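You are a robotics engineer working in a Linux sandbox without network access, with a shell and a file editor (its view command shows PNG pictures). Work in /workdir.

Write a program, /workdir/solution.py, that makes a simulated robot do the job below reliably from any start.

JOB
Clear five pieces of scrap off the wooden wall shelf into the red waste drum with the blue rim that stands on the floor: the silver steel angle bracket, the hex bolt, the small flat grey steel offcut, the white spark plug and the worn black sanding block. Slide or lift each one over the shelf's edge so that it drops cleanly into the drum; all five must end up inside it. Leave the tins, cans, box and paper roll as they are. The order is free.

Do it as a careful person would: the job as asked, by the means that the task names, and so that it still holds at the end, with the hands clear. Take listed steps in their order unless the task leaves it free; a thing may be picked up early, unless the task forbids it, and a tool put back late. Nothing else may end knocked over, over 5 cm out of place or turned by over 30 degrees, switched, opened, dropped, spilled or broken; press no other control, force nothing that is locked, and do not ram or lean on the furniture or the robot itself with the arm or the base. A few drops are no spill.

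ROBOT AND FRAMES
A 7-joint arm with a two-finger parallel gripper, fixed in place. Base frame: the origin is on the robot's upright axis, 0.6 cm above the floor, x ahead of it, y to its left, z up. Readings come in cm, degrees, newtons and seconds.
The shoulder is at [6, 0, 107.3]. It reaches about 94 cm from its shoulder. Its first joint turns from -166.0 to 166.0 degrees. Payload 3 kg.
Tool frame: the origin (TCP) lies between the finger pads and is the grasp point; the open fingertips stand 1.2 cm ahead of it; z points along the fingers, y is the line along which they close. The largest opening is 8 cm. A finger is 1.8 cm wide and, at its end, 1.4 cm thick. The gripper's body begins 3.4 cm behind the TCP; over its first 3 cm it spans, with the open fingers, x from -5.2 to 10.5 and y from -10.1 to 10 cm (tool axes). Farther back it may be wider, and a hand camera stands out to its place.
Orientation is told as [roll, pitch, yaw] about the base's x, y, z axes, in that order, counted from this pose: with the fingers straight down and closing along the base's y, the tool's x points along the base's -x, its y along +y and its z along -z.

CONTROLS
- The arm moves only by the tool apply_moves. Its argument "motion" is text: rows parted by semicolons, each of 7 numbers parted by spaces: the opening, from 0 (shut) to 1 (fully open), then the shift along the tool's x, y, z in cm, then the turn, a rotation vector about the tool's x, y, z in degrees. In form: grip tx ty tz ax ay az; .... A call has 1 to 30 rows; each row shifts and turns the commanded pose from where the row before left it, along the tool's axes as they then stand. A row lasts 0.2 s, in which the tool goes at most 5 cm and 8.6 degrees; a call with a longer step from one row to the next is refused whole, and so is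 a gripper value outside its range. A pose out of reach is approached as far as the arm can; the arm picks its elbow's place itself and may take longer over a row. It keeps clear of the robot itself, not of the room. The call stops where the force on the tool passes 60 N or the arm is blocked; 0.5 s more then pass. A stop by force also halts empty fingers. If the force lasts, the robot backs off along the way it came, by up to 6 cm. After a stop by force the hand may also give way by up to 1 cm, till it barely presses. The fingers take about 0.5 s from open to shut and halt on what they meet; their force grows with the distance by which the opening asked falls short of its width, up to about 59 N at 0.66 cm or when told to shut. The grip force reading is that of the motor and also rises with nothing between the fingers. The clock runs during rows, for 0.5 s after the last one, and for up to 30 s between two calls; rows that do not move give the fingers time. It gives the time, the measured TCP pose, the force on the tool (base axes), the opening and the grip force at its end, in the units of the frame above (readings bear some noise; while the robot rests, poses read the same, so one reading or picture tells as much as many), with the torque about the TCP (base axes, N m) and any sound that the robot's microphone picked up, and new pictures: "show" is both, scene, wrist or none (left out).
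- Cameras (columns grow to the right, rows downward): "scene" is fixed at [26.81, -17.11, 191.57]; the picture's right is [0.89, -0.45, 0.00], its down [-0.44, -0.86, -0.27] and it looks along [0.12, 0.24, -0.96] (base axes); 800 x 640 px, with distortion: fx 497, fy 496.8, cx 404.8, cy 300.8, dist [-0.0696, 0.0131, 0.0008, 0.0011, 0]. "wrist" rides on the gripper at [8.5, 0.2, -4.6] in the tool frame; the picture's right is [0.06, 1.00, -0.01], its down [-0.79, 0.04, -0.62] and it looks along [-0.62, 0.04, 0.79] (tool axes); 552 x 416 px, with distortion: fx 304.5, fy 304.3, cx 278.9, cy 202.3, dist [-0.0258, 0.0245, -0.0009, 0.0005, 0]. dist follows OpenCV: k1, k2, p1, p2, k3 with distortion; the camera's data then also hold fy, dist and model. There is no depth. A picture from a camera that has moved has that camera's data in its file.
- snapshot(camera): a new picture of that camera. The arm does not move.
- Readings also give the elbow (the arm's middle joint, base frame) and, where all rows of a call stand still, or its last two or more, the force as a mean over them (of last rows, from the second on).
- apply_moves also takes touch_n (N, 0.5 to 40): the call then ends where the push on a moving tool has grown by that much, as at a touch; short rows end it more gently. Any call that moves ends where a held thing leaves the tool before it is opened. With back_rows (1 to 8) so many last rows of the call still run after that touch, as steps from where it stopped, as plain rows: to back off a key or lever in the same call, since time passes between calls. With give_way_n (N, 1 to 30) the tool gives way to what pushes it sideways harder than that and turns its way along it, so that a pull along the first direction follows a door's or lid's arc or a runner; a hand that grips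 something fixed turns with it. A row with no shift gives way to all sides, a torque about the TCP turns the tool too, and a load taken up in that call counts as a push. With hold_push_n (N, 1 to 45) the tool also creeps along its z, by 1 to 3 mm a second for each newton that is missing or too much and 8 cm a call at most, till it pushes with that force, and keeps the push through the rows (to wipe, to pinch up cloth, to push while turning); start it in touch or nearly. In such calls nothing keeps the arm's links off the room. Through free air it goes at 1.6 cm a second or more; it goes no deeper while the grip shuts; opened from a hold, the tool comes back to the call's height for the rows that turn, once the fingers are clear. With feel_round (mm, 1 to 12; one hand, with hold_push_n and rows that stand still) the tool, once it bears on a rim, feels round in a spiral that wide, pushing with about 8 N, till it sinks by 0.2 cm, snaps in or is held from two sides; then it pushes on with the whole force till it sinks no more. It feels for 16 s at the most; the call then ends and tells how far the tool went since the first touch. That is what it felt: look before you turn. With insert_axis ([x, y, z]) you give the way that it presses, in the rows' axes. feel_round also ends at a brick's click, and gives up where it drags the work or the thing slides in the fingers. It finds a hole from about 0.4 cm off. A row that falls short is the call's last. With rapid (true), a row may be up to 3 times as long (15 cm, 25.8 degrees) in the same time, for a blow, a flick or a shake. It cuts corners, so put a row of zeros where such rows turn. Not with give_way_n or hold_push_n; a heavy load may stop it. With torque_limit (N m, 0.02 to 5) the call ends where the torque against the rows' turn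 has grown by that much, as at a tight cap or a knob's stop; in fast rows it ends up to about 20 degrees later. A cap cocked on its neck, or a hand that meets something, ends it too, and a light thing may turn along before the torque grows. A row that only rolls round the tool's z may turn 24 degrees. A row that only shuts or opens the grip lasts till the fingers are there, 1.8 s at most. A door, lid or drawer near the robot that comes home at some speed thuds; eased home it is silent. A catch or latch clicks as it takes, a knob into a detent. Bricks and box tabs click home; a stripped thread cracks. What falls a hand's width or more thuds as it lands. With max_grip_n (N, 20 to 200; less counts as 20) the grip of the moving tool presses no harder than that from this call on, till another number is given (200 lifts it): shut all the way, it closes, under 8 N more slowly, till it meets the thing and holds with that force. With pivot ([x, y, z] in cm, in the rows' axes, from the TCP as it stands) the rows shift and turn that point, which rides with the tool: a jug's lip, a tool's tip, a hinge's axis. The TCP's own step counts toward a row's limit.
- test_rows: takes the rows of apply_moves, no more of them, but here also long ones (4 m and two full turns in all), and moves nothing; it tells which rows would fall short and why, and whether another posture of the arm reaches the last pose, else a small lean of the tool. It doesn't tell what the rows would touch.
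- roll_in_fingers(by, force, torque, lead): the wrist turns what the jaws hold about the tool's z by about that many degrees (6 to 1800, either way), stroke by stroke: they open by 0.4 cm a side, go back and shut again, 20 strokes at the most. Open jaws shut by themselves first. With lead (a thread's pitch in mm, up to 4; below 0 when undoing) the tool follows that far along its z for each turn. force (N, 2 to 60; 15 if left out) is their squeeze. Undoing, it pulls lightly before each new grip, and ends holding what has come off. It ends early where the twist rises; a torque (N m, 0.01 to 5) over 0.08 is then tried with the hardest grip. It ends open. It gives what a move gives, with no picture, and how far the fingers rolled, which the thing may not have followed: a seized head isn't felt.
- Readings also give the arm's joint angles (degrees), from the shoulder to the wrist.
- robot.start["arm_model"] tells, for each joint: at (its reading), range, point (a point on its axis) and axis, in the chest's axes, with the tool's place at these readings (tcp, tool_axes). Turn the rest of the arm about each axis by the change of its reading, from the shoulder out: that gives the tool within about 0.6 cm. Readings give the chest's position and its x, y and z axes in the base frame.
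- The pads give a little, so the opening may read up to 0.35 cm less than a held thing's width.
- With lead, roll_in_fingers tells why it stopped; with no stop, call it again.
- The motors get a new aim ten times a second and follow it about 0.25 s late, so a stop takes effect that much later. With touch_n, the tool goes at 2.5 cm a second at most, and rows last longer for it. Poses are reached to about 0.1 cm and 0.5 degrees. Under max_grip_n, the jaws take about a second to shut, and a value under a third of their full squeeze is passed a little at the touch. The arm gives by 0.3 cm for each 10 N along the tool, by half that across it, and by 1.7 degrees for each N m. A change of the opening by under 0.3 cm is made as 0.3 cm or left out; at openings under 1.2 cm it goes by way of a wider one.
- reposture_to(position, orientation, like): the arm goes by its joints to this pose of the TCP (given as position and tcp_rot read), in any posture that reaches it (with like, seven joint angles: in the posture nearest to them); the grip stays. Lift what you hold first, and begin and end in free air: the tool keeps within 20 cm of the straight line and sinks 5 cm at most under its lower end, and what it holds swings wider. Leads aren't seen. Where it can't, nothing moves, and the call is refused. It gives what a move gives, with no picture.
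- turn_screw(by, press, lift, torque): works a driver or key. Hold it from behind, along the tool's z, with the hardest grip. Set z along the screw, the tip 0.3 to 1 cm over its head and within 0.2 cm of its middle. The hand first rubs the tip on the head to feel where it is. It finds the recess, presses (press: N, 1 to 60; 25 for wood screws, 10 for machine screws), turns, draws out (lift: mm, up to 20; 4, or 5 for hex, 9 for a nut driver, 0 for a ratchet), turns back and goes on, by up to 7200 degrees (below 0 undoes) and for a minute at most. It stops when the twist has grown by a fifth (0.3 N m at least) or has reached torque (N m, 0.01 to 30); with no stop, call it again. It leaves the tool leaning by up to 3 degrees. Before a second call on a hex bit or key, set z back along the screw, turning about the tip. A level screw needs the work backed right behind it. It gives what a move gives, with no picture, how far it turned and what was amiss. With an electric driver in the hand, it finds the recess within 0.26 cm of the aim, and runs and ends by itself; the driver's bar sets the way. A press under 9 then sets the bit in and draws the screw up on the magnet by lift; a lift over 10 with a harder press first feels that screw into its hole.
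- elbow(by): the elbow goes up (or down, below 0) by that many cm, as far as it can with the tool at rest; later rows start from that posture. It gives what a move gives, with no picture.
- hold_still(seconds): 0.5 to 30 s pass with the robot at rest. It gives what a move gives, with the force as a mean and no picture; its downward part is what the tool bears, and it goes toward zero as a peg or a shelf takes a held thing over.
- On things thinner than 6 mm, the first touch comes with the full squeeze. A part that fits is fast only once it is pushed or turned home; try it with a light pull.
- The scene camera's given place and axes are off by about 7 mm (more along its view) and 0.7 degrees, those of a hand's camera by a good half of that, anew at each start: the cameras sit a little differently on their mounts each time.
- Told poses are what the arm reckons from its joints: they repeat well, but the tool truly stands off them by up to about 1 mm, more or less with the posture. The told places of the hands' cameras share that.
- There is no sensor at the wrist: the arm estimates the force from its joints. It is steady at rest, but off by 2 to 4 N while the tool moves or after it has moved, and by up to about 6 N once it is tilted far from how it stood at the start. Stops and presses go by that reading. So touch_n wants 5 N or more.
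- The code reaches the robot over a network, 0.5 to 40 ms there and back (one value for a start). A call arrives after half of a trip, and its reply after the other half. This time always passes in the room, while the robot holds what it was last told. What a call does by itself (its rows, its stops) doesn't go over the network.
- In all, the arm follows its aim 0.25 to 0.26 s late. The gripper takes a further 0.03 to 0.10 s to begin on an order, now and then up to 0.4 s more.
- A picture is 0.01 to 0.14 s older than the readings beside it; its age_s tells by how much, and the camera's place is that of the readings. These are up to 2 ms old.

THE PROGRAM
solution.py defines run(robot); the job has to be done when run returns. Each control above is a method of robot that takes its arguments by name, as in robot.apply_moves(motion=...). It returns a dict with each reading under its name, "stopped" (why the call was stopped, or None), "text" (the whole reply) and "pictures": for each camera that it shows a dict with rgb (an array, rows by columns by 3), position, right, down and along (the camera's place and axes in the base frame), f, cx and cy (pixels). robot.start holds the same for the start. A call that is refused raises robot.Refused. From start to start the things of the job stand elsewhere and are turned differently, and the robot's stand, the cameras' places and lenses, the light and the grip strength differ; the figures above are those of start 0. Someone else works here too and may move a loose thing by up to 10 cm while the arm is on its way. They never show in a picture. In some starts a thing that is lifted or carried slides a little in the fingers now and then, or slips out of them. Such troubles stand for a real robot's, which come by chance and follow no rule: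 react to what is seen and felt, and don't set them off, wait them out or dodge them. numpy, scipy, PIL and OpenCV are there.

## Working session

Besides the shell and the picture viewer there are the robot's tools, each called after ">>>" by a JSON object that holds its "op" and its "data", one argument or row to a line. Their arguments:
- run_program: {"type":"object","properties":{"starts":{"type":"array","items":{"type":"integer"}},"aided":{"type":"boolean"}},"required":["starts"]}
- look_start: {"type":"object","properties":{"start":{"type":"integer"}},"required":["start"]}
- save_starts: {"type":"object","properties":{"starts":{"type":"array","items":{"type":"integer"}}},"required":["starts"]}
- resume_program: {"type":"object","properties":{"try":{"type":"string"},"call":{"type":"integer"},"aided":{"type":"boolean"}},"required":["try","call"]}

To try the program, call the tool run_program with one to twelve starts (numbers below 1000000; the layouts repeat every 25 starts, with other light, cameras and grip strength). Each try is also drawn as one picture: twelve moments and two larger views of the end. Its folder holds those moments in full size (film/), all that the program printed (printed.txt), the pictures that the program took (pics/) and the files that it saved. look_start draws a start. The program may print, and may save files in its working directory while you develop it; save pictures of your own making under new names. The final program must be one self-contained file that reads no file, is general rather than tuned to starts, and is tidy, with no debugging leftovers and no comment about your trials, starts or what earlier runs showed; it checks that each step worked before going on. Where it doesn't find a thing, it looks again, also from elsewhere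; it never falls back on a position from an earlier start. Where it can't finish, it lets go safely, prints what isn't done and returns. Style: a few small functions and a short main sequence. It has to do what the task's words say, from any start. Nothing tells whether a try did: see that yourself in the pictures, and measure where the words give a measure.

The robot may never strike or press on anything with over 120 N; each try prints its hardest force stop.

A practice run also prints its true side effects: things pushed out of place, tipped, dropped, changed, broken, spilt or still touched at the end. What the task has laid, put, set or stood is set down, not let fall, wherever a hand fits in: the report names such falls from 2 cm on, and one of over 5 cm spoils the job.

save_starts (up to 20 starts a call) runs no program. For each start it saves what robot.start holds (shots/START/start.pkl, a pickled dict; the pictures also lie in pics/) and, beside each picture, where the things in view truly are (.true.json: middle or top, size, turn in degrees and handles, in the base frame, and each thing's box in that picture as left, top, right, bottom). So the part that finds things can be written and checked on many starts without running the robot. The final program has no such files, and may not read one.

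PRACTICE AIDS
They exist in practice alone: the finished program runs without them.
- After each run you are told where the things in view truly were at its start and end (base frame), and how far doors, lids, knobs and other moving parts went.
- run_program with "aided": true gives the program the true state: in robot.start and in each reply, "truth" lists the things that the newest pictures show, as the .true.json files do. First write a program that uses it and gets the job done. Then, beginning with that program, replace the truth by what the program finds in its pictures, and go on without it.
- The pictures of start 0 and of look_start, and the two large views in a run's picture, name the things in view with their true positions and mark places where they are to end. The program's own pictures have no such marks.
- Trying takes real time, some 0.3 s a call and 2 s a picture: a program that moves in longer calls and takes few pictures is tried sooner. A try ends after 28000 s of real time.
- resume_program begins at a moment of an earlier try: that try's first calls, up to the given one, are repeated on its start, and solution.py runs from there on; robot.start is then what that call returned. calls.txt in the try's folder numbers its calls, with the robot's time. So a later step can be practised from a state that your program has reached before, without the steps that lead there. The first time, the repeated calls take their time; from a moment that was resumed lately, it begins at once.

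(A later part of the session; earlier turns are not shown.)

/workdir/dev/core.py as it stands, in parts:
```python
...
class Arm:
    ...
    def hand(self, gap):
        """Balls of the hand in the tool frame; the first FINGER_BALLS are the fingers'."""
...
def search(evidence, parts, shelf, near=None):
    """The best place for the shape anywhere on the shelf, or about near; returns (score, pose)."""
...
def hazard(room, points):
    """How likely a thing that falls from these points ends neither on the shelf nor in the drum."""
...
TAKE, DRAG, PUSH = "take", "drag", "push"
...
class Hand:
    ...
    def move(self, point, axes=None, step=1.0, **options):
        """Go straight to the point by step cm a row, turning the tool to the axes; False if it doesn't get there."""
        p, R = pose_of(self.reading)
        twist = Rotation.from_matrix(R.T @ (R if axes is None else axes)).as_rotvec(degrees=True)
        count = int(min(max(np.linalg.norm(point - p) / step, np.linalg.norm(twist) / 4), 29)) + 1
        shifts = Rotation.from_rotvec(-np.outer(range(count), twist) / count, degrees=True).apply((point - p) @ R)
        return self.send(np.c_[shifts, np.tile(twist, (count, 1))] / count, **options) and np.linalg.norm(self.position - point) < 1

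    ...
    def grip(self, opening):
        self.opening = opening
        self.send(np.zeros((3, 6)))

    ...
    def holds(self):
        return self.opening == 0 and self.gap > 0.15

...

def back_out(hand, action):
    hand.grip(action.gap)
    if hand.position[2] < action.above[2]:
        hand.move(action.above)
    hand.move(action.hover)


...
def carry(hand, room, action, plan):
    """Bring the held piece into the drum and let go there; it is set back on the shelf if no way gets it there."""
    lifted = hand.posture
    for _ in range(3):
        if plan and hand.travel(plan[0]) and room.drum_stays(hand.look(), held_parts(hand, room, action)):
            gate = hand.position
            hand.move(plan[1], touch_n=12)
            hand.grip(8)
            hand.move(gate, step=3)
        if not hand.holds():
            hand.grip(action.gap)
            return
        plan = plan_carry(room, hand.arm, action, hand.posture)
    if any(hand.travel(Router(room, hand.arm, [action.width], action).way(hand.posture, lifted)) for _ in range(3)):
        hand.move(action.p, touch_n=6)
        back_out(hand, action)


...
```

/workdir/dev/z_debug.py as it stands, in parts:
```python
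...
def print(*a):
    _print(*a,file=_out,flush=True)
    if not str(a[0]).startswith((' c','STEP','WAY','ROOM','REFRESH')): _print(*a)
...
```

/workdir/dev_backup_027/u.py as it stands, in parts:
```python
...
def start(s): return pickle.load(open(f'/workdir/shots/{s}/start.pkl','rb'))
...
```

```bash
cd /workdir; cat dev/probe_drum.py; cat dev/mk.sh; ls dev | head -100
```

```text
def run(robot):
    for _ in range(2):
        r = robot.apply_moves(motion=";".join(["1 -0.62 0 0.79 0 0 0"] * 15), touch_n=10, show="wrist")
        print([(t["name"], t["centre"]) for t in r["truth"] if "offcut" in t["name"]])
cd /workdir/dev; cat [a-h]_*.py > core.py
if [ "$1" = final ]; then cp core.py ../solution.py; else cat core.py z_debug.py > ../solution.py; fi
H.pkl
a_base.py
b_arm.py
c_view.py
core.py
crops.py
d_things.py
drops.py
ds.py
e_route.py
ed.py
ev.py
f_plan.py
final_038.py
g_hand.py
h_main.py
hand.py
held.py
lay.py
layouts.pkl
mk.sh
o1.txt
o2.txt
old
old2
probe_drum.py
room_1.pkl
room_10.pkl
room_11.pkl
room_13.pkl
room_14.pkl
room_15.pkl
room_17.pkl
room_25.pkl
room_3.pkl
room_37.pkl
room_4.pkl
room_6.pkl
room_7.pkl
rooms
rp.py
sheet.py
shelf0.py
syn.py
t1.py
t10.py
t11.py
t12.py
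t13.py
t14.py
t15.py
t16.py
t17.py
t18.py
t19.py
t2.py
t20.py
t21.py
t22.py
t23.py
t24.py
t25.py
t26.py
t27.py
t28.py
t29.py
t3.py
t30.py
t31.py
t32.py
t33.py
t34.py
t35.py
t36.py
t4.py
t5.py
t6.py
t7.py
t8.py
t9.py
u.py
x_survey.py
z_debug.py
```

```bash
cd /workdir
cat > solution.py <<'E'
def run(robot):
    print(robot.start["text"])
    for _ in range(2):
        r = robot.snapshot(camera="wrist")
        print([(t["name"], t["centre"]) for t in r.get("truth", []) if "plug" in t["name"]])
E
```

```text
(no output)
```

>>> {"op": "resume_program", "data": {
  "try": "040_start115",
  "call": 68,
  "aided": true
}}

```text
start 115: the program ran to its end; ended at 164 s after 2 calls; force stops 0; side effects: plug is still touched; picture: runs/041_start115/film.png
truly, at the start (base frame, cm): steel bracket middle [94.0, 6.0, 94.9], turned -174.0 degrees; waste drum middle [42.4, -24.0, 27.3], turned -145.0 degrees; hex bolt middle [77.4, 2.9, 93.3], turned -35.0 degrees; steel offcut middle [73.6, 12.8, 92.6], turned 104.0 degrees; spark plug middle [58.7, 14.8, 93.2], turned -42.0 degrees; sanding block middle [37.7, 43.6, 94.1], turned -140.0 degrees
truly, at the end (base frame, cm): steel bracket middle [94.0, 6.0, 94.9], turned -174.0 degrees; waste drum middle [42.4, -24.0, 27.3], turned -145.0 degrees; hex bolt middle [77.5, 3.1, 93.3], turned -40.0 degrees; steel offcut middle [73.6, 12.8, 92.6], turned 104.0 degrees; spark plug middle [58.7, 14.9, 93.2], turned -41.0 degrees; seam sealer tin middle [52.6, 30.9, 99.4], turned 11.0 degrees; abrasive discs box middle [77.2, 23.9, 105.9], turned -79.0 degrees; cavity wax can middle [71.7, 35.1, 102.4], turned 4.0 degrees; zinc spray can middle [57.4, 42.5, 102.4], turned -88.0 degrees; primer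 can middle [87.4, 14.9, 102.4], turned -47.0 degrees
t: 163.7
position: [57.84, 14.13, 93.75]
tcp_rot: [0.1, -7.0, 43.3]
contact_force: [1.0, 0.0, 0.7]
mean force: [1.06, 0.03, 0.7]
wrist_torque: [-0.04, 0.25, 0.01]
finger_gap: 1.03
gripper_force: 22.5
joint angles: [5.6, 6.9, 9.1, 133.5, 4.3, 33.7, -32.1]
elbow: [17.69, 2.5, 137.7]
joints allow a turn about the tool's z of: [150.0, -180.0]
chest position: [0.0, 0.01, 107.31]
chest axes: [[1.0, 0.0, 0.0], [0.0, 1.0, 0.0], [0.0, 0.0, 1.0]]
[('spark plug', [58.7, 14.9, 93.2])]
[('spark plug', [58.7, 14.9, 93.2])]
```

>>> {"op": "resume_program", "data": {
  "try": "040_start115",
  "call": 69,
  "aided": true
}}

```text
start 115: the program ran to its end; ended at 165 s after 2 calls; force stops 0; side effects: plug is still touched; picture: runs/042_start115/film.png
truly, at the start (base frame, cm): steel bracket middle [94.0, 6.0, 94.9], turned -174.0 degrees; waste drum middle [42.4, -24.0, 27.3], turned -145.0 degrees; hex bolt middle [77.4, 2.9, 93.3], turned -35.0 degrees; steel offcut middle [73.6, 12.8, 92.6], turned 104.0 degrees; spark plug middle [58.7, 14.8, 93.2], turned -42.0 degrees; sanding block middle [37.7, 43.6, 94.1], turned -140.0 degrees
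truly, at the end (base frame, cm): steel bracket middle [94.0, 6.0, 94.9], turned -174.0 degrees; waste drum middle [42.4, -24.0, 27.3], turned -145.0 degrees; hex bolt middle [77.5, 3.1, 93.3], turned -40.0 degrees; steel offcut middle [73.6, 12.8, 92.6], turned 104.0 degrees; spark plug middle [56.8, 13.2, 95.7], turned -41.0 degrees; seam sealer tin middle [52.6, 30.9, 99.4], turned 11.0 degrees; abrasive discs box middle [77.2, 23.9, 105.9], turned -79.0 degrees; cavity wax can middle [71.7, 35.1, 102.4], turned 4.0 degrees; zinc spray can middle [57.4, 42.5, 102.4], turned -88.0 degrees; primer can middle [87.4, 14.9, 102.4], turned -47.0 degrees
t: 165.0
position: [56.01, 12.47, 96.19]
tcp_rot: [0.2, -6.9, 43.3]
contact_force: [0.7, 0.4, -0.3]
wrist_torque: [-0.02, 0.28, -0.08]
finger_gap: 1.03
gripper_force: 22.5
joint angles: [4.7, 0.9, 8.7, 136.9, 5.8, 36.5, -34.4]
elbow: [14.5, 2.0, 138.8]
joints allow a turn about the tool's z of: [150.0, -170.0]
chest position: [0.01, 0.01, 107.31]
chest axes: [[1.0, 0.0, -0.0001], [0.0, 1.0, 0.0], [0.0001, 0.0, 1.0]]
[('spark plug', [56.8, 13.2, 95.7])]
[('spark plug', [56.8, 13.2, 95.7])]
```

>>> {"op": "resume_program", "data": {
  "try": "040_start115",
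  "call": 70,
  "aided": true
}}

```text
start 115: the program ran to its end; ended at 166 s after 2 calls; force stops 0; side effects: none; picture: runs/043_start115/film.png
truly, at the start (base frame, cm): steel bracket middle [94.0, 6.0, 94.9], turned -174.0 degrees; waste drum middle [42.4, -24.0, 27.3], turned -145.0 degrees; hex bolt middle [77.4, 2.9, 93.3], turned -35.0 degrees; steel offcut middle [73.6, 12.8, 92.6], turned 104.0 degrees; spark plug middle [58.7, 14.8, 93.2], turned -42.0 degrees; sanding block middle [37.7, 43.6, 94.1], turned -140.0 degrees
truly, at the end (base frame, cm): steel bracket middle [94.0, 6.0, 94.9], turned -174.0 degrees; waste drum middle [42.4, -24.0, 27.3], turned -145.0 degrees; hex bolt middle [77.5, 3.1, 93.3], turned -40.0 degrees; steel offcut middle [73.6, 12.8, 92.6], turned 104.0 degrees; spark plug middle [51.3, 17.0, 93.1], turned -48.0 degrees; seam sealer tin middle [52.6, 30.9, 99.4], turned 11.0 degrees; abrasive discs box middle [77.2, 23.9, 105.9], turned -79.0 degrees; cavity wax can middle [71.7, 35.1, 102.4], turned 4.0 degrees; zinc spray can middle [57.4, 42.5, 102.4], turned -88.0 degrees; primer can middle [87.4, 14.9, 102.4], turned -47.0 degrees
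t: 166.3
position: [56.01, 12.47, 96.21]
tcp_rot: [0.2, -6.9, 43.3]
contact_force: [0.6, 0.5, 0.2]
mean force: [0.78, 0.44, 0.07]
wrist_torque: [-0.03, 0.24, -0.1]
finger_gap: 2.94
gripper_force: 0.0
joint angles: [4.7, 0.9, 8.7, 136.9, 5.8, 36.5, -34.4]
elbow: [14.49, 2.0, 138.8]
joints allow a turn about the tool's z of: [150.0, -170.0]
chest position: [0.0, 0.01, 107.31]
chest axes: [[1.0, 0.0, 0.0], [0.0, 1.0, 0.0], [0.0, 0.0, 1.0]]
[('spark plug', [51.3, 17.0, 93.1])]
[('spark plug', [51.3, 17.0, 93.1])]
```

```bash
cd /workdir && sed -n 919,950p dev/final_038.py; cat runs/042_start115/calls.txt | tail -12
```

```text
    return found


def approach(room, arm, action):
    """The action with the two points through which the hand comes in and the posture at the first; None if it can't."""
    balls, obstacles = arm.hand(action.gap), everything(room)
    back, front, across = -action.R[:, 2], turn("z", room.shelf[3]) @ [0, -1, 0], action.R[:, 1] * [1, 1, 0]
    ways = np.array([back, UP, back + UP, back + front / 2, UP + front / 2, UP + front, UP + 2 * front])
    outer, inner = (way / way[:, 2:] for way in (ways, ways - np.outer(ways @ across, across)))
    beside = np.vstack(SHAPES[action.name])
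    beside = beside[np.linalg.norm(placed(beside, room.things[action.name]) - action.p, axis=1) < 7]
    rise = np.clip(room.shelf[2] + beside[:, 2].max(initial=0) + 2 - action.p[2], 1, 4.5)
    aboves = np.repeat(action.p + inner * rise, len(outer), 0)
    hovers = aboves + np.tile(outer * (HOVER - rise), (len(inner), 1))
    points = np.concatenate([np.linspace(aboves, action.p, 3, endpoint=False), np.linspace(hovers, aboves, 4, endpoint=False)])
    others = furniture(room) + solids(room, set(room.pieces) - {action.name}, 0.1)
    spare = clearance(carried(balls, points.reshape(-1, 3), action.R[None]), others)
    cost = tightness(spare).reshape(len(points), -1).mean(0) + np.linalg.norm(hovers - action.p - HOVER * back, axis=1) / 20
    cost += tightness(clearance(carried(balls, hovers, action.R[None]), obstacles)) / 2
    hover, above = hovers[cost.argmin()], aboves[cost.argmin()]
    p, R = np.array([hover, action.p, action.p + action.shift]), np.array([action.R] * 3)
    if cost.min() < np.inf and within_reach(room, arm, p, R).all():
        return action._replace(hover=hover, above=above, posture=arm.postures(p, R)[0][0])
    return None


def releases(router):
    """Ways down into the drum, as (cost, posture above it, point at which to let go); the deeper, the cheaper."""
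    room, arm = router.room, router.arm
    count, heights = 400, np.arange(16, -24, -3.0)
    spread = RANDOM.uniform(0, 1, (count, 1))
    tilt = Rotation.from_rotvec(RANDOM.normal(size=(count, 3)) * [20, 20, 0] * spread, degrees=True).as_matrix()
60 148.8 s reposture_to
61 149.7 s reposture_to
62 151.8 s apply_moves
63 152.7 s apply_moves
64 155.2 s apply_moves
65 157.1 s apply_moves
66 159.0 s apply_moves
67 161.4 s apply_moves
68 163.7 s apply_moves
69 165.0 s apply_moves
70 165.0 s snapshot
71 165.0 s snapshot
```

```bash
cd /workdir && cat > solution.py <<'E'
def run(robot):
    print({k: v for k, v in robot.start.items() if k in ("stopped", "heard", "t", "finger_gap", "gripper_force", "position")})
    for _ in range(4):
        r = robot.apply_moves(motion="0 0 0 0 0 0 0", show="wrist")
        print(r["t"], r["stopped"], r["finger_gap"], r["gripper_force"], [(t["name"], t["centre"]) for t in r.get("truth", []) if "plug" in t["name"] or "bolt" in t["name"]])
E
```

```text
(no output)
```

>>> {"op": "resume_program", "data": {
  "try": "040_start115",
  "call": 69,
  "aided": true
}}

```text
start 115: the program ran to its end; ended at 168 s after 4 calls; force stops 0; side effects: plug is still touched; picture: runs/044_start115/film.png
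truly, at the start (base frame, cm): steel bracket middle [94.0, 6.0, 94.9], turned -174.0 degrees; waste drum middle [42.4, -24.0, 27.3], turned -145.0 degrees; hex bolt middle [77.4, 2.9, 93.3], turned -35.0 degrees; steel offcut middle [73.6, 12.8, 92.6], turned 104.0 degrees; spark plug middle [58.7, 14.8, 93.2], turned -42.0 degrees; sanding block middle [37.7, 43.6, 94.1], turned -140.0 degrees
truly, at the end (base frame, cm): steel bracket middle [94.0, 6.0, 94.9], turned -174.0 degrees; waste drum middle [42.4, -24.0, 27.3], turned -145.0 degrees; hex bolt middle [77.5, 3.1, 93.3], turned -40.0 degrees; steel offcut middle [73.6, 12.8, 92.6], turned 104.0 degrees; spark plug middle [56.8, 13.2, 95.7], turned -41.0 degrees; seam sealer tin middle [52.6, 30.9, 99.4], turned 11.0 degrees; abrasive discs box middle [77.2, 23.9, 105.9], turned -79.0 degrees; cavity wax can middle [71.7, 35.1, 102.4], turned 4.0 degrees; zinc spray can middle [57.4, 42.5, 102.4], turned -88.0 degrees; primer can middle [87.4, 14.9, 102.4], turned -47.0 degrees
{'stopped': None, 't': 165.0, 'position': [56.01, 12.47, 96.19], 'finger_gap': 1.03, 'gripper_force': 22.5}
165.7 None 1.03 22.2 [('hex bolt', [77.5, 3.1, 93.3]), ('spark plug', [56.8, 13.2, 95.7])]
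166.4 None 1.03 22.2 [('hex bolt', [77.5, 3.1, 93.3]), ('spark plug', [56.8, 13.2, 95.7])]
167.2 None 1.03 22.3 [('hex bolt', [77.5, 3.1, 93.3]), ('spark plug', [56.8, 13.2, 95.7])]
167.9 None 1.03 22.1 [('hex bolt', [77.5, 3.1, 93.3]), ('spark plug', [56.8, 13.2, 95.7])]
```

>>> {"op": "resume_program", "data": {
  "try": "040_start115",
  "call": 31,
  "aided": true
}}

```text
start 115: the program ran to its end; ended at 88 s after 4 calls; force stops 0; side effects: the hand isn't clear of hex bolt; picture: runs/045_start115/film.png
truly, at the start (base frame, cm): steel bracket middle [94.0, 6.0, 94.9], turned -174.0 degrees; waste drum middle [42.4, -24.0, 27.3], turned -145.0 degrees; hex bolt middle [77.4, 2.9, 93.3], turned -35.0 degrees; steel offcut middle [73.6, 12.8, 92.6], turned 104.0 degrees; spark plug middle [58.7, 14.8, 93.2], turned -42.0 degrees; sanding block middle [37.7, 43.6, 94.1], turned -140.0 degrees
truly, at the end (base frame, cm): steel bracket middle [94.0, 6.0, 94.9], turned -174.0 degrees; waste drum middle [42.4, -24.0, 27.3], turned -145.0 degrees; hex bolt middle [77.5, 3.1, 93.3], turned -40.0 degrees; steel offcut middle [73.6, 12.8, 92.6], turned 104.0 degrees; spark plug middle [58.7, 14.8, 93.2], turned -42.0 degrees; sanding block middle [37.7, 43.6, 94.1], turned -140.0 degrees; primer can middle [87.4, 14.9, 102.4], turned -47.0 degrees; abrasive discs box middle [77.2, 23.9, 105.9], turned -79.0 degrees; cavity wax can middle [71.7, 35.1, 102.4], turned 4.0 degrees; seam sealer tin middle [52.6, 30.9, 99.4], turned 11.0 degrees; masking paper roll middle [105.7, -2.3, 128.4], turned -25.0 degrees; zinc spray can middle [57.4, 42.5, 102.4], turned -88.0 degrees
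{'stopped': 'stopped in row 4: the held thing left the tool; the commanded pose is now the measured one', 't': 85.0, 'position': [76.99, 3.45, 96.65], 'finger_gap': 0.0, 'gripper_force': 18.7}
85.7 None 0.0 18.4 [('hex bolt', [77.5, 3.1, 93.3]), ('spark plug', [58.7, 14.8, 93.2])]
86.4 None 0.0 18.6 [('hex bolt', [77.5, 3.1, 93.3]), ('spark plug', [58.7, 14.8, 93.2])]
87.1 None 0.0 18.6 [('hex bolt', [77.5, 3.1, 93.3]), ('spark plug', [58.7, 14.8, 93.2])]
87.8 None 0.0 18.5 [('hex bolt', [77.5, 3.1, 93.3]), ('spark plug', [58.7, 14.8, 93.2])]
```

```bash
cd /workdir && cat > solution.py <<'E'
def run(robot):
    print({k: v for k, v in robot.start.items() if k in ("stopped", "heard", "t", "finger_gap", "gripper_force", "position")})
    for camera in ("wrist", "scene"):
        r = robot.snapshot(camera=camera)
        print([(t["name"], t["centre"]) for t in r.get("truth", []) if "plug" in t["name"] or "bolt" in t["name"]])
E
diff <(head -69 runs/040_start115/calls.txt) <(head -69 runs/044_start115/calls.txt)
```

```text
69c69
< 69 165.1 s apply_moves
---
> 69 165.0 s apply_moves
```

>>> {"op": "resume_program", "data": {
  "try": "040_start115",
  "call": 73,
  "aided": true
}}

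```text
start 115: the program ran to its end; ended at 171 s after 2 calls; force stops 0; side effects: none; picture: runs/046_start115/film.png
truly, at the start (base frame, cm): steel bracket middle [94.0, 6.0, 94.9], turned -174.0 degrees; waste drum middle [42.4, -24.0, 27.3], turned -145.0 degrees; hex bolt middle [77.4, 2.9, 93.3], turned -35.0 degrees; steel offcut middle [73.6, 12.8, 92.6], turned 104.0 degrees; spark plug middle [58.7, 14.8, 93.2], turned -42.0 degrees; sanding block middle [37.7, 43.6, 94.1], turned -140.0 degrees
truly, at the end (base frame, cm): steel bracket middle [94.0, 6.0, 94.9], turned -174.0 degrees; waste drum middle [42.4, -24.0, 27.3], turned -145.0 degrees; hex bolt middle [77.5, 3.1, 93.3], turned -40.0 degrees; steel offcut middle [73.6, 12.8, 92.6], turned 104.0 degrees; spark plug middle [57.5, 11.3, 93.1], turned 133.0 degrees; seam sealer tin middle [52.6, 30.9, 99.4], turned 11.0 degrees; zinc spray can middle [57.4, 42.5, 102.4], turned -88.0 degrees; combination spanner middle [60.7, 48.5, 128.4], turned 49.0 degrees; combination spanner middle [56.6, 52.1, 128.9], turned -130.0 degrees; combination spanner middle [52.5, 55.8, 129.4], turned -133.0 degrees; abrasive discs box middle [77.2, 23.9, 105.9], turned -79.0 degrees; cavity wax can middle [71.7, 35.1, 102.4], turned 4.0 degrees
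{'stopped': None, 't': 170.8, 'position': [36.49, 16.29, 120.76], 'finger_gap': 2.94, 'gripper_force': 0.0}
[('hex bolt', [77.5, 3.1, 93.3]), ('spark plug', [57.5, 11.3, 93.1])]
[('hex bolt', [77.5, 3.1, 93.3]), ('spark plug', [57.5, 11.3, 93.1])]
```

```bash
cd /workdir && cat > solution.py <<'E'
def run(robot):
    for _ in range(2):
        r = robot.apply_moves(motion=";".join(["1 -0.62 0 0.79 0 0 0"] * 15), touch_n=10, show="wrist")
        print([(t["name"], t["centre"]) for t in r["truth"] if "offcut" in t["name"] or "bolt" in t["name"]])
E
cat dev/z_debug.py; cat dev/t36.py
```

```text
# ---- development only
import pickle, time, traceback
np.set_printoptions(suppress=True, precision=2, linewidth=200)
_print=print; _out=open('debug.txt','w')
def print(*a):
    _print(*a,file=_out,flush=True)
    if not str(a[0]).startswith((' c','STEP','WAY','ROOM','REFRESH')): _print(*a)
_NM={'steel bracket':BRACKET,'hex bolt':BOLT,'steel offcut':OFFCUT,'spark plug':PLUG,'sanding block':BLOCK}
_D={'log':[],'n':0,'room':None,'truth':{},'rooms':[]}
_vi=View.__init__
def _vinit(s,camera,picture,balls):
    _vi(s,camera,picture,balls); s.rgb=cv2.undistort(np.ascontiguousarray(picture['rgb']),np.block([[np.diag(s.focal), s.centre[:, None]], [UP]]),np.array(picture['dist'],float))
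View.__init__=_vinit
class _Spy:
    def __init__(s,robot): s.r=robot; s.start=robot.start; s.Refused=robot.Refused; _D['log'].append(robot.start)
    def __getattr__(s,k):
        def f(**kw):
            try: r=getattr(s.r,k)(**kw)
            except s.Refused as e: print('REFUSED',k,e); raise
            for l in r['text'].split('\n'):
                if 'leant' in l or 'left the tool' in l or 'blocked' in l or 'short' in l: print('! c%d'%(_D['n']+1),l[:90])
            _D['n']+=1; r['call']=(k,kw); _D['log'].append(r)
            for t in r.get('truth') or []: _D['truth'][_NM.get(t['name'],t['name'])]=t
            if 'position' in r:
                p=np.array(r['position']); p=p if _D['room'] is None else local(p,_D['room'].shelf)
                print(' c%d t%.1f rows%d'%(_D['n'],r['t'],kw.get('motion','').count(';')+1),{a:b for a,b in kw.items() if a not in('motion','like','position','orientation')} or ('' if k=='apply_moves' else k),p,'F',r['contact_force'],'gap',r['finger_gap'],r['gripper_force'],(r['stopped'] or '').split('; the commanded')[0].replace('the force on the tool changed by as much as was asked','TOUCH'),[ (a,r[a]) for a in r if 'sound' in a or 'heard' in a] or '')
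            return r
        return f
def _draw(v,room):
    im=v.rgb[:,:,::-1].copy()
    for parts,pose in [(SHAPES[n],p) for n,p in room.things.items()]+[(SHELF,room.shelf)]+([([upright(room.drum[3],0)],[*room.drum[:3],0])] if room.drum is not None else []):
        for part in parts:
            P=placed(part,pose)
            if ((P-v.origin)@v.axes[2]).min()>1: cv2.polylines(im,[cv2.convexHull((v.pixels(P)*16).astype(np.int32))],True,(0,255,0),1,cv2.LINE_AA,4)
    return im
def _wrap(owner,name,after):
    f=getattr(owner,name) if not isinstance(owner,dict) else owner[name]
    def g(*a,**k):
        t=time.process_time(); r=f(*a,**k); after(r,time.process_time()-t,*a); return r
    if isinstance(owner,dict): owner[name]=g
    else: setattr(owner,name,g)
def _room(r,t,room,views,*a):
    _D['room']=room; print('ROOM t%.0f'%t,room.shelf,'drum',None if room.drum is None else (local(room.drum[:3],room.shelf),round(room.drum[3],1)),{n:tuple(local(p[:3],room.shelf)[:2].round(1).tolist()) for n,p in room.things.items()}); _D['was']=dict(room.things)
    _D['rooms'].append((_D['n'],pickle.dumps(room.__dict__)))
def _refresh(r,t,room,views,*a):
    o=[]
    for n in set(room.things)|set(_D['was']):
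        p,w=room.things.get(n),_D['was'].get(n)
        if p is None: o.append(n+' gone')
        elif w is None or np.abs(p-w).max()>1e-6:
            T=_D['truth'].get(n.split(',')[0])
            o.append('%s d=%s agree %.2f'%(n,'new' if w is None else (p-w)[[0,1,3]],room.agreement(views,n,p))+(' err %s'%(p[:2]-T['centre'][:2]) if T else ''))
    print('REFRESH t%.1f'%t,o); _D['was']=dict(room.things); _D['rooms'].append((_D['n'],pickle.dumps(room.__dict__)))
    for v in views:
        if v.camera=='wrist': cv2.imwrite('fit_%03d.jpg'%_D['n'],_draw(v,room))
def _step(r,t,hand,room,*a):
    if r is None: print('STEP none t%.1f'%t); return
    a=r; z=np.array([0,0,0,room.shelf[3]])
    print('STEP t%.1f'%t,a.kind,a.name,'cost %.1f'%a.cost,'at',local(a.p,room.things[a.name]).round(1),'z',local(a.R[:,2],z)[:2],'cam %.0f'%bearing(local(a.R[:,0],z)),'gap %.1f'%a.gap,'spare %.1f'%room_for_hand(room,a.name,carried(hand.arm.hand(a.gap),a.p[None],a.R[None]))[0],'' if a.kind==TAKE else 'SHIFT %s'%local(a.shift,z)[:2])
def _way(r,t,ro,start,end):
    if r is None: print('WAY none t%.1f'%t); return
    W=[start,*r]; q=np.vstack([np.linspace(a,b,30) for a,b in zip(W,W[1:])]); p,R=ro.arm.tool(q); o=''
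    if ro.load is not None: P=p+R@ro.load; d=np.linalg.norm(np.diff(P,axis=0),axis=1); o='hazard %.0f of %.0f cm'%(d@hazard(ro.room,P[1:]),d.sum())
    print('WAY t%.1f'%t,[tuple(x) for x in local(ro.arm.tool(np.array(W))[0],ro.room.shelf).round().astype(int).tolist()],'spare %.1f'%ro.spare(q).min(),o)
_wrap(Router,'way',_way)
_wrap(Room,'learn',_room); _wrap(Room,'refresh',_refresh); _wrap(globals(),'next_action',_step)
def _drum(r,t,views,shelf,known=None):
    if known is not None:
        if r is None: print('! drum not seen c%d'%_D['n'])
        print('REFRESH drum',None if r is None else (r-known)[:2])
        if r is not None and np.linalg.norm(r-known)>2.5: print('! drum moved',(r-known)[:2])
        for v in views:
            if v.camera=='wrist': cv2.imwrite('fit_%03d.jpg'%_D['n'],_draw(v,_D['room']))
_wrap(globals(),'find_drum',_drum)
def _seek(r,t,hand,room): print('! seek ended c%d'%_D['n'],{n:tuple(local(room.things[n][:3],room.shelf)[:2].round(1).tolist()) for n in room.pieces},'missing',room.missing); _D['was']=dict(room.things); _D['rooms'].append((_D['n'],pickle.dumps(room.__dict__)))
_wrap(globals(),'seek',_seek)
for _k in ('get_ready','discard','slide'): _wrap(globals(),_k,lambda r,t,h,room,a,_k=_k: r or print('! failed c%d'%_D['n'],_k,a.kind,a.name))
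_run=run
def run(robot):
    try: _run(_Spy(robot))
    except Exception: print(traceback.format_exc())
    for r in _D['log']:
        for c in (r.get('pictures') or {}).values(): c['rgb']=cv2.imencode('.png',c['rgb'])[1]
    pickle.dump((_D['log'],_D['rooms']),open('log2.pkl','wb'))
# searches (runs of wrist-only pictures after the survey) in silent runs
import glob,sys,os,re
for d in sorted(glob.glob(f'/workdir/runs/{sys.argv[1]}_*')):
    N=sorted(f[-13:-10] for f in glob.glob(d+'/pics/*_wrist.png'))
    s=''.join('B' if os.path.exists(f'{d}/pics/{n}_scene.png') else 'w' for n in N)
    print(d.split('/')[-1],s[:9],s[9:],[N[9+m.start()-1:9+m.end()+1] for m in re.finditer('w+',s[9:])])
```

>>> {"op": "resume_program", "data": {
  "try": "040_start118",
  "call": 128,
  "aided": true
}}

```text
start 118: the program ran to its end; ended at 331 s after 2 calls; force stops 0; side effects: none; picture: runs/047_start118/film.png
truly, at the start (base frame, cm): steel bracket middle [58.7, 21.8, 93.5], turned -132.0 degrees; waste drum middle [47.2, 0.2, 27.3], turned -75.0 degrees; hex bolt middle [66.7, 19.3, 91.9], turned -52.0 degrees; steel offcut middle [73.1, 23.3, 91.2], turned -150.0 degrees; spark plug middle [50.4, 31.5, 91.8], turned -50.0 degrees; sanding block middle [39.5, 70.9, 92.7], turned 117.0 degrees
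truly, at the end (base frame, cm): steel bracket middle [47.1, 4.9, 2.3], turned -69.0 degrees; waste drum middle [47.2, 0.2, 27.3], turned -75.0 degrees; hex bolt middle [33.8, 9.6, 1.9], turned -67.0 degrees; steel offcut middle [50.3, 15.0, -0.1], turned -129.0 degrees; spark plug middle [43.4, 0.3, 0.7], turned -69.0 degrees; sanding block middle [37.3, 6.9, 2.1], turned 37.0 degrees; primer can middle [80.7, 26.9, 101.0], turned -53.0 degrees; seam sealer tin middle [47.8, 43.3, 98.0], turned -90.0 degrees; abrasive discs box middle [72.0, 36.1, 104.5], turned -34.0 degrees; cavity wax can middle [62.9, 44.3, 101.0], turned -84.0 degrees
[('hex bolt', [33.8, 9.6, 1.9]), ('steel offcut', [50.3, 15.0, -0.1])]
[('hex bolt', [33.8, 9.6, 1.9]), ('steel offcut', [50.3, 15.0, -0.1])]
```

>>> {"op": "resume_program", "data": {
  "try": "040_start123",
  "call": 194,
  "aided": true
}}

```text
start 123: the program ran to its end; ended at 450 s after 2 calls; force stops 0; side effects: none; picture: runs/048_start123/film.png
truly, at the start (base frame, cm): steel bracket middle [77.8, 11.1, 95.1], turned 43.0 degrees; waste drum middle [44.1, 2.3, 27.7], turned 50.0 degrees; hex bolt middle [58.7, 24.6, 93.4], turned -48.0 degrees; steel offcut middle [69.1, 14.4, 92.8], turned -161.0 degrees; spark plug middle [47.6, 41.3, 93.4], turned -40.0 degrees; sanding block middle [23.7, 58.0, 94.3], turned 159.0 degrees; seam sealer tin middle [37.5, 50.7, 99.6], turned -44.0 degrees; zinc spray can middle [40.6, 65.3, 102.6], turned -35.0 degrees; cavity wax can middle [52.2, 52.0, 102.6], turned -80.0 degrees; combination spanner middle [43.3, 68.7, 128.6], turned 50.0 degrees; combination spanner middle [39.1, 72.2, 129.1], turned -129.0 degrees; abrasive discs box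 middle [59.1, 41.5, 106.1], turned -15.0 degrees; stone chip tin middle [2.6, 75.4, 96.1], turned 25.0 degrees; drive belt middle [40.4, 69.6, 151.5], turned -41.0 degrees
truly, at the end (base frame, cm): steel bracket middle [43.3, 12.2, 5.9], turned -76.0 degrees; waste drum middle [44.1, 2.3, 27.7], turned 50.0 degrees; hex bolt middle [42.9, -12.6, 2.2], turned -106.0 degrees; spark plug middle [34.5, -8.2, 2.2], turned 50.0 degrees; sanding block middle [45.2, 3.6, 3.0], turned 174.0 degrees; primer can middle [69.8, 32.8, 102.6], turned -39.0 degrees
[('hex bolt', [42.9, -12.6, 2.2]), ('steel offcut', [43.4, 10.7, 1.5])]
[('hex bolt', [42.9, -12.6, 2.2]), ('steel offcut', [43.4, 10.7, 1.5])]
```

```bash
cd /workdir && sh dev/mk.sh && cmp dev/core.py dev/final_038.py && echo core-is-final
```

```text
core-is-final
```

>>> {"op": "run_program", "data": {
  "starts": [115],
  "aided": true
}}

```text
start 115: the program ran to its end; ended at 360 s after 158 calls; force stops 0; side effects: plug on the floor; picture: runs/049_start115/film.png
truly, at the start (base frame, cm): steel bracket middle [94.0, 6.0, 94.9], turned -174.0 degrees; waste drum middle [42.4, -24.0, 27.3], turned -145.0 degrees; hex bolt middle [77.4, 2.9, 93.3], turned -35.0 degrees; steel offcut middle [73.6, 12.8, 92.6], turned 104.0 degrees; spark plug middle [58.7, 14.8, 93.2], turned -42.0 degrees; sanding block middle [37.7, 43.6, 94.1], turned -140.0 degrees
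truly, at the end (base frame, cm): steel bracket middle [41.9, -36.4, 1.5], turned 174.0 degrees; waste drum middle [42.4, -24.0, 27.3], turned -145.0 degrees; steel offcut middle [51.6, -34.8, 1.3], turned -44.0 degrees; spark plug middle [62.4, 5.5, 1.2], turned -128.0 degrees; sanding block middle [42.6, -17.9, 2.9], turned 118.0 degrees
! c69 stopped: the held thing left the tool; the commanded pose is now the measured one
! failed c70 discard take spark plug
! seek ended c92 {'angle bracket': (109.4, 21.1), 'steel offcut': (89.6, 12.4)} missing ['spark plug']
! seek ended c155 {} missing ['spark plug']
Not done: not known to be in the drum: spark plug
```

```bash
cd /workdir && cp dev/final_038.py solution.py; grep -n "" runs/049_start115/debug.txt | awk -F: '{print}' | sed -n '/ c22 /,/ c73 /p' | cut -c1-230
```

```text
29: c22 t36.1 rows2 {'show': 'wrist'} [ 53.79 -19.45 119.22] F [2.0, -1.0, -0.7] gap 8.0 0.0  
30:ROOM t53 [ -1.3   63.65  92.5  -42.02] drum (array([ 91.05, -35.71, -36.75]), np.float64(19.0)) {'big tin': (61.9, 12.0), 'box': (84.8, 23.1), 'small tin': (25.4, 17.3), 'can 1': (98.6, 23.3), 'can 2': (57.7, 23.9), 'can 3': (7
31:STEP t0.2 take hex bolt cost 0.6 at [-0.5 -0.   1.2] z [0. 0.] cam -176 gap 3.0 spare 2.0 
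32:WAY t0.2 [(97, -25, 27), (98, 5, 7)] spare 3.4 
33: c23 t69.0 rows1 reposture_to [97.94  5.13  6.66] F [0.0, -0.6, -0.2] gap 8.0 0.0  
34: c24 t70.4 rows3  [97.96  5.12  6.75] F [0.0, -0.9, 0.6] gap 2.99 0.1  
35: c25 t71.3 rows2 {'show': 'both'} [97.96  5.12  6.74] F [0.1, -1.0, 0.6] gap 2.99 0.1  
36:REFRESH t0.2 ['hex bolt d=[ 0.25 -0.01  0.91] agree 0.73 err [0.08 0.18]']
37:STEP t0.2 take hex bolt cost 0.7 at [-0.5 -0.   1.2] z [0. 0.] cam -175 gap 3.0 spare 1.8 
38:WAY t0.8 [(98, 8, 4), (96, -24, 3), (101, -35, -21)] spare 0.9 hazard 25 of 59 cm
39: c26 t73.8 rows1 {'touch_n': 10} [98.08  5.22  6.63] F [0.2, 0.7, 0.2] gap 2.99 0.0  
40: c27 t75.7 rows7 {'touch_n': 10} [97.95  7.72  4.31] F [-0.3, 1.0, 0.1] gap 2.99 0.1  
41: c28 t77.4 rows6 {'touch_n': 10} [98.59  7.67  1.81] F [-0.2, 0.4, -0.9] gap 2.99 0.0  
42: c29 t80.5 rows13 {'touch_n': 6} [98.59  7.71  1.14] F [0.5, 0.3, -0.4] gap 2.99 0.0 stopped in row 13: TOUCH 
43: c30 t83.0 rows9  [98.59  7.71  1.14] F [1.3, 0.4, -1.2] gap 1.03 16.9  
44: c31 t84.3 rows4  [98.07  7.62  4.36] F [1.1, 0.5, -0.5] gap 1.03 17.2  
45: c32 t85.8 rows1 reposture_to [ 96.34 -23.63   2.49] F [0.6, -0.8, -0.3] gap 1.03 17.4  
46: c33 t87.7 rows1 reposture_to [101.45 -34.86 -20.75] F [-0.2, 1.3, 0.6] gap 1.03 17.2  
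47: c34 t88.6 rows2 {'show': 'both'} [101.44 -34.84 -20.77] F [-0.1, 1.4, 1.0] gap 1.03 17.1  
48:REFRESH drum [-0.09  0.21]
49: c35 t103.4 rows30 {'touch_n': 12} [ 90.33 -39.41 -53.71] F [1.1, -0.7, 1.1] gap 1.03 17.5  
50: c36 t104.9 rows3  [ 90.33 -39.42 -53.72] F [1.0, -0.9, 1.6] gap 7.98 0.2  [('heard', 'thud')]
51: c37 t107.8 rows12  [101.45 -34.72 -20.9 ] F [0.4, 0.6, 0.6] gap 7.98 0.1  
52: c38 t109.3 rows3  [101.48 -34.71 -20.88] F [0.3, 0.7, 1.1] gap 3.04 0.1  
53:STEP t0.2 take sanding block cost 0.5 at [-0.  -0.   1.9] z [0.02 0.12] cam 82 gap 8.0 spare 2.7 
54:WAY t0.3 [(101, -35, -21), (88, -5, 18), (43, 8, 25), (42, 11, 7)] spare 2.5 
55: c39 t113.3 rows1 reposture_to [88.47 -5.08 18.07] F [2.1, 1.1, 0.4] gap 3.04 0.2  
56: c40 t116.0 rows1 reposture_to [42.97  8.46 25.38] F [0.7, -0.8, 0.4] gap 3.04 0.0  
57: c41 t117.3 rows1 reposture_to [42.28 10.52  7.42] F [1.5, -0.3, -0.3] gap 3.04 0.0  
58: c42 t118.6 rows3  [42.24 10.63  7.42] F [0.5, -1.2, 0.2] gap 7.96 0.1  
59: c43 t119.5 rows2 {'show': 'both'} [42.24 10.63  7.42] F [0.4, -1.1, 0.1] gap 7.96 0.0  
60:REFRESH t0.2 ['hex bolt gone', 'sanding block d=[ 0.07 -0.06  0.12] agree 0.99 err [ 0.01 -0.01]']
61:STEP t0.2 take sanding block cost 0.5 at [-0.  -0.   1.9] z [0.02 0.12] cam 82 gap 8.0 spare 2.8 
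62:WAY t1.6 [(42, 11, 5), (41, 11, 10), (49, 11, 20), (73, 11, 19), (96, -32, 11), (93, -38, -21)] spare 2.7 hazard 42 of 128 cm
63: c44 t122.8 rows1 {'touch_n': 10} [42.33 10.5   7.42] F [0.9, -0.1, -0.2] gap 7.96 0.1  
64: c45 t124.3 rows5 {'touch_n': 10} [42.37 10.8   5.31] F [1.7, 0.3, -0.5] gap 7.96 0.0  
65: c46 t126.2 rows7 {'touch_n': 10} [42.41 11.3   1.92] F [-0.4, 1.4, -0.1] gap 7.96 0.0  
66: c47 t128.4 rows8  [42.39 11.27  2.03] F [-1.1, 0.5, 3.4] gap 6.35 23.6  
67: c48 t129.7 rows4  [42.34 10.85  5.35] F [1.7, 0.3, -0.7] gap 6.35 23.6  
68: c49 t130.8 rows1 reposture_to [41.01 10.61 10.35] F [-0.7, -0.8, -0.3] gap 6.35 23.8  
69: c50 t131.9 rows1 reposture_to [48.7  11.11 20.33] F [1.5, 1.8, -2.4] gap 6.35 23.9  
70: c51 t133.5 rows1 reposture_to [72.71 10.71 18.77] F [-0.9, 0.7, -0.8] gap 6.35 23.4  
71: c52 t136.4 rows1 reposture_to [ 95.7  -32.43  11.28] F [-0.5, 1.1, -1.4] gap 6.35 23.8  
72: c53 t138.2 rows1 reposture_to [ 93.33 -38.34 -20.72] F [1.2, 0.2, -1.0] gap 6.35 24.1  
73: c54 t139.8 rows2 {'show': 'both'} [ 93.32 -38.42 -20.76] F [1.2, 0.7, -0.5] gap 6.35 23.5  
74:REFRESH drum [ 0.03 -0.66]
75: c55 t153.1 rows30 {'touch_n': 12} [ 88.71 -31.7  -50.9 ] F [0.2, 2.0, -0.3] gap 6.35 23.9  
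76: c56 t154.4 rows3  [ 88.71 -31.7  -50.9 ] F [0.4, 1.6, 0.4] gap 8.0 0.0  [('heard', 'thud')]
77: c57 t157.1 rows11  [ 93.33 -38.5  -20.7 ] F [1.4, 0.0, 0.3] gap 8.0 0.1  
78: c58 t158.2 rows3  [ 93.35 -38.5  -20.74] F [1.6, 0.1, 0.5] gap 8.0 0.1  
79:STEP t0.1 take spark plug cost 1.0 at [-1.2  0.   1.3] z [0.01 0.12] cam -95 gap 2.9 spare 2.6 
80:WAY t0.3 [(93, -39, -21), (82, -3, 8), (77, 0, 7)] spare 4.3 
81: c59 t162.7 rows1 reposture_to [82.4  -3.05  8.37] F [0.6, 0.4, 0.5] gap 8.0 0.1  
82: c60 t163.8 rows1 reposture_to [76.87  0.41  6.82] F [0.5, -0.1, 0.0] gap 8.0 0.0  
83: c61 t165.3 rows3  [76.87  0.4   6.82] F [0.5, -0.3, 0.1] gap 2.85 0.1  
84: c62 t166.2 rows2 {'show': 'both'} [76.87  0.4   6.82] F [0.5, -0.1, -0.1] gap 2.85 0.1  
85:REFRESH t0.3 ['spark plug d=[-0.03  0.05  0.51] agree 0.94 err [-0.03  0.17]', 'sanding block gone']
86:STEP t0.1 take spark plug cost 1.0 at [-1.2  0.   1.3] z [0.01 0.12] cam -95 gap 2.9 spare 2.6 
87:WAY t0.5 [(77, 0, 4), (89, -23, 1), (96, -38, -21)] spare 1.5 hazard 25 of 55 cm
88: c63 t168.4 rows1 {'touch_n': 10} [76.87  0.4   6.82] F [0.4, -0.3, 0.2] gap 2.85 0.1  
89: c64 t170.3 rows7 {'touch_n': 10} [76.73  0.32  3.77] F [0.5, 0.0, 0.2] gap 2.85 0.0  
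90: c65 t172.2 rows7 {'touch_n': 10} [77.05  2.89  1.79] F [-0.4, -0.8, 0.8] gap 2.85 0.1  
91: c66 t174.6 rows11 {'touch_n': 6} [77.09  2.83  1.26] F [1.0, 0.9, 0.8] gap 2.85 0.0 stopped in row 9: TOUCH 
92: c67 t176.9 rows9  [77.11  2.81  1.26] F [0.9, 0.7, 0.2] gap 1.06 18.6  
93: c68 t178.2 rows4  [76.8   0.31  3.74] F [1.4, 0.0, -0.2] gap 1.06 18.3  
94:! c69 stopped: the held thing left the tool; the commanded pose is now the measured one
95: c69 t179.4 rows1 reposture_to [ 85.42 -11.78   2.38] F [2.7, 0.7, -1.0] gap 0.0 16.8 the held thing left the tool [('heard', 'thud')]
96: c70 t180.7 rows3  [ 85.05 -11.38   2.34] F [1.0, 0.3, -0.2] gap 2.9 0.1  
97:! failed c70 discard take spark plug
98:WAY t0.2 [(85, -11, 2), (78, 6, 36), (78, 8, 36)] spare 2.9 
99: c71 t183.4 rows1 reposture_to [78.15  6.   36.33] F [1.5, 0.7, -1.1] gap 2.9 0.0  
100: c72 t184.2 rows1 reposture_to [77.59  8.26 36.44] F [0.4, 1.1, -1.5] gap 2.9 0.1  
101: c73 t185.1 rows2 {'show': 'wrist'} [77.6   8.24 36.44] F [0.5, 1.3, -1.1] gap 2.9 0.1  
```

```bash
cd /workdir && python - <<'E'
import glob,re
# every pick-up in the logged runs: piece, hold, slip or not, time since shut
rows=[]
for f in sorted(glob.glob('runs/0[2-4]*/debug.txt')):
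    L=open(f).read().split('\n'); step=None; shut=None
    for i,l in enumerate(L):
        if l.startswith('STEP') and ' take ' in l: step=l
        if 'left the tool' in l and l.startswith(' c'):
            # find shut
            prev=[x for x in L[:i] if x.startswith(' c')][-8:]
            t=float(re.search(r' t([\d.]+)',l).group(1))
            ts=None
            for x in prev[::-1]:
                g=re.search(r'gap ([\d.]+) ([\d.]+)',x)
                if float(g.group(2))>10: ts=float(re.search(r' t([\d.]+)',x).group(1)); gg=g.groups()
                else: break
            print(f.split('/')[1], re.search(r'take (.*?) cost',step).group(1), re.search(r'at (\[.*?\])',step).group(1),'gap',gg,'dt %.1f'%(t-ts), re.search(r'(\[ *[-\d. ]+\]) F',l).group(1))
E
```

```text
023_start12 spark plug [-1.   0.   1.4] gap ('1.02', '42.2') dt 1.4 [76.8   0.63  3.71]
024_start12 angle bracket [ 6.8 -0.   3.8] gap ('0.49', '42.7') dt 1.4 [118.8    3.56   7.03]
025_start11 angle bracket [ 1.  -0.   1.2] gap ('4.35', '49.3') dt 18.4 [121.03 -42.72 -42.33]
025_start7 hex bolt [-0.5 -0.   1.2] gap ('1.04', '25.7') dt 1.2 [97.6   5.68  4.28]
026_start21 spark plug [ 3.2 -0.   1.4] gap ('1.2', '45.1') dt 1.2 [77.53  7.12  3.69]
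026_start23 steel offcut [-0.3  0.   1.2] gap ('1.71', '24.1') dt 2.2 [112.43   6.58   5.97]
027_start28 angle bracket [-4.4  0.   1.4] gap ('4.32', '61.6') dt 5.3 [114.07 -23.65   2.48]Traceback (most recent call last):
  File "<stdin>", line 17, in <module>
TypeError: unsupported operand type(s) for -: 'float' and 'NoneType'
```

```bash
cd /workdir && python - <<'E'
def sub(f,a,b):
    s=open(f).read(); assert s.count(a)==1,(f,a,s.count(a)); open(f,'w').write(s.replace(a,b))
sub('dev/f_plan.py','''obstacles)) / 2
    hover, above =''','''obstacles)) / 2
    cost += (action.kind == TAKE) * hazard(room, aboves)
    hover, above =''')
sub('dev/h_main.py','''def back_out(hand, action):
    hand.grip(action.gap)
''','''def back_out(hand, action):
    """Set down whatever is still held, and leave by the way in."""
    if hand.holds():
        hand.move(action.p, touch_n=6)
    hand.grip(action.gap)
''')
sub('dev/h_main.py','''        hand.move(action.p, touch_n=6)
        back_out(hand, action)
''','''        back_out(hand, action)
''')
E
sh dev/mk.sh && diff dev/core.py dev/final_038.py
```

```text
938d937
<     cost += (action.kind == TAKE) * hazard(room, aboves)
1186,1188d1184
<     """Set down whatever is still held, and leave by the way in."""
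<     if hand.holds():
<         hand.move(action.p, touch_n=6)
1239a1236
>         hand.move(action.p, touch_n=6)
```

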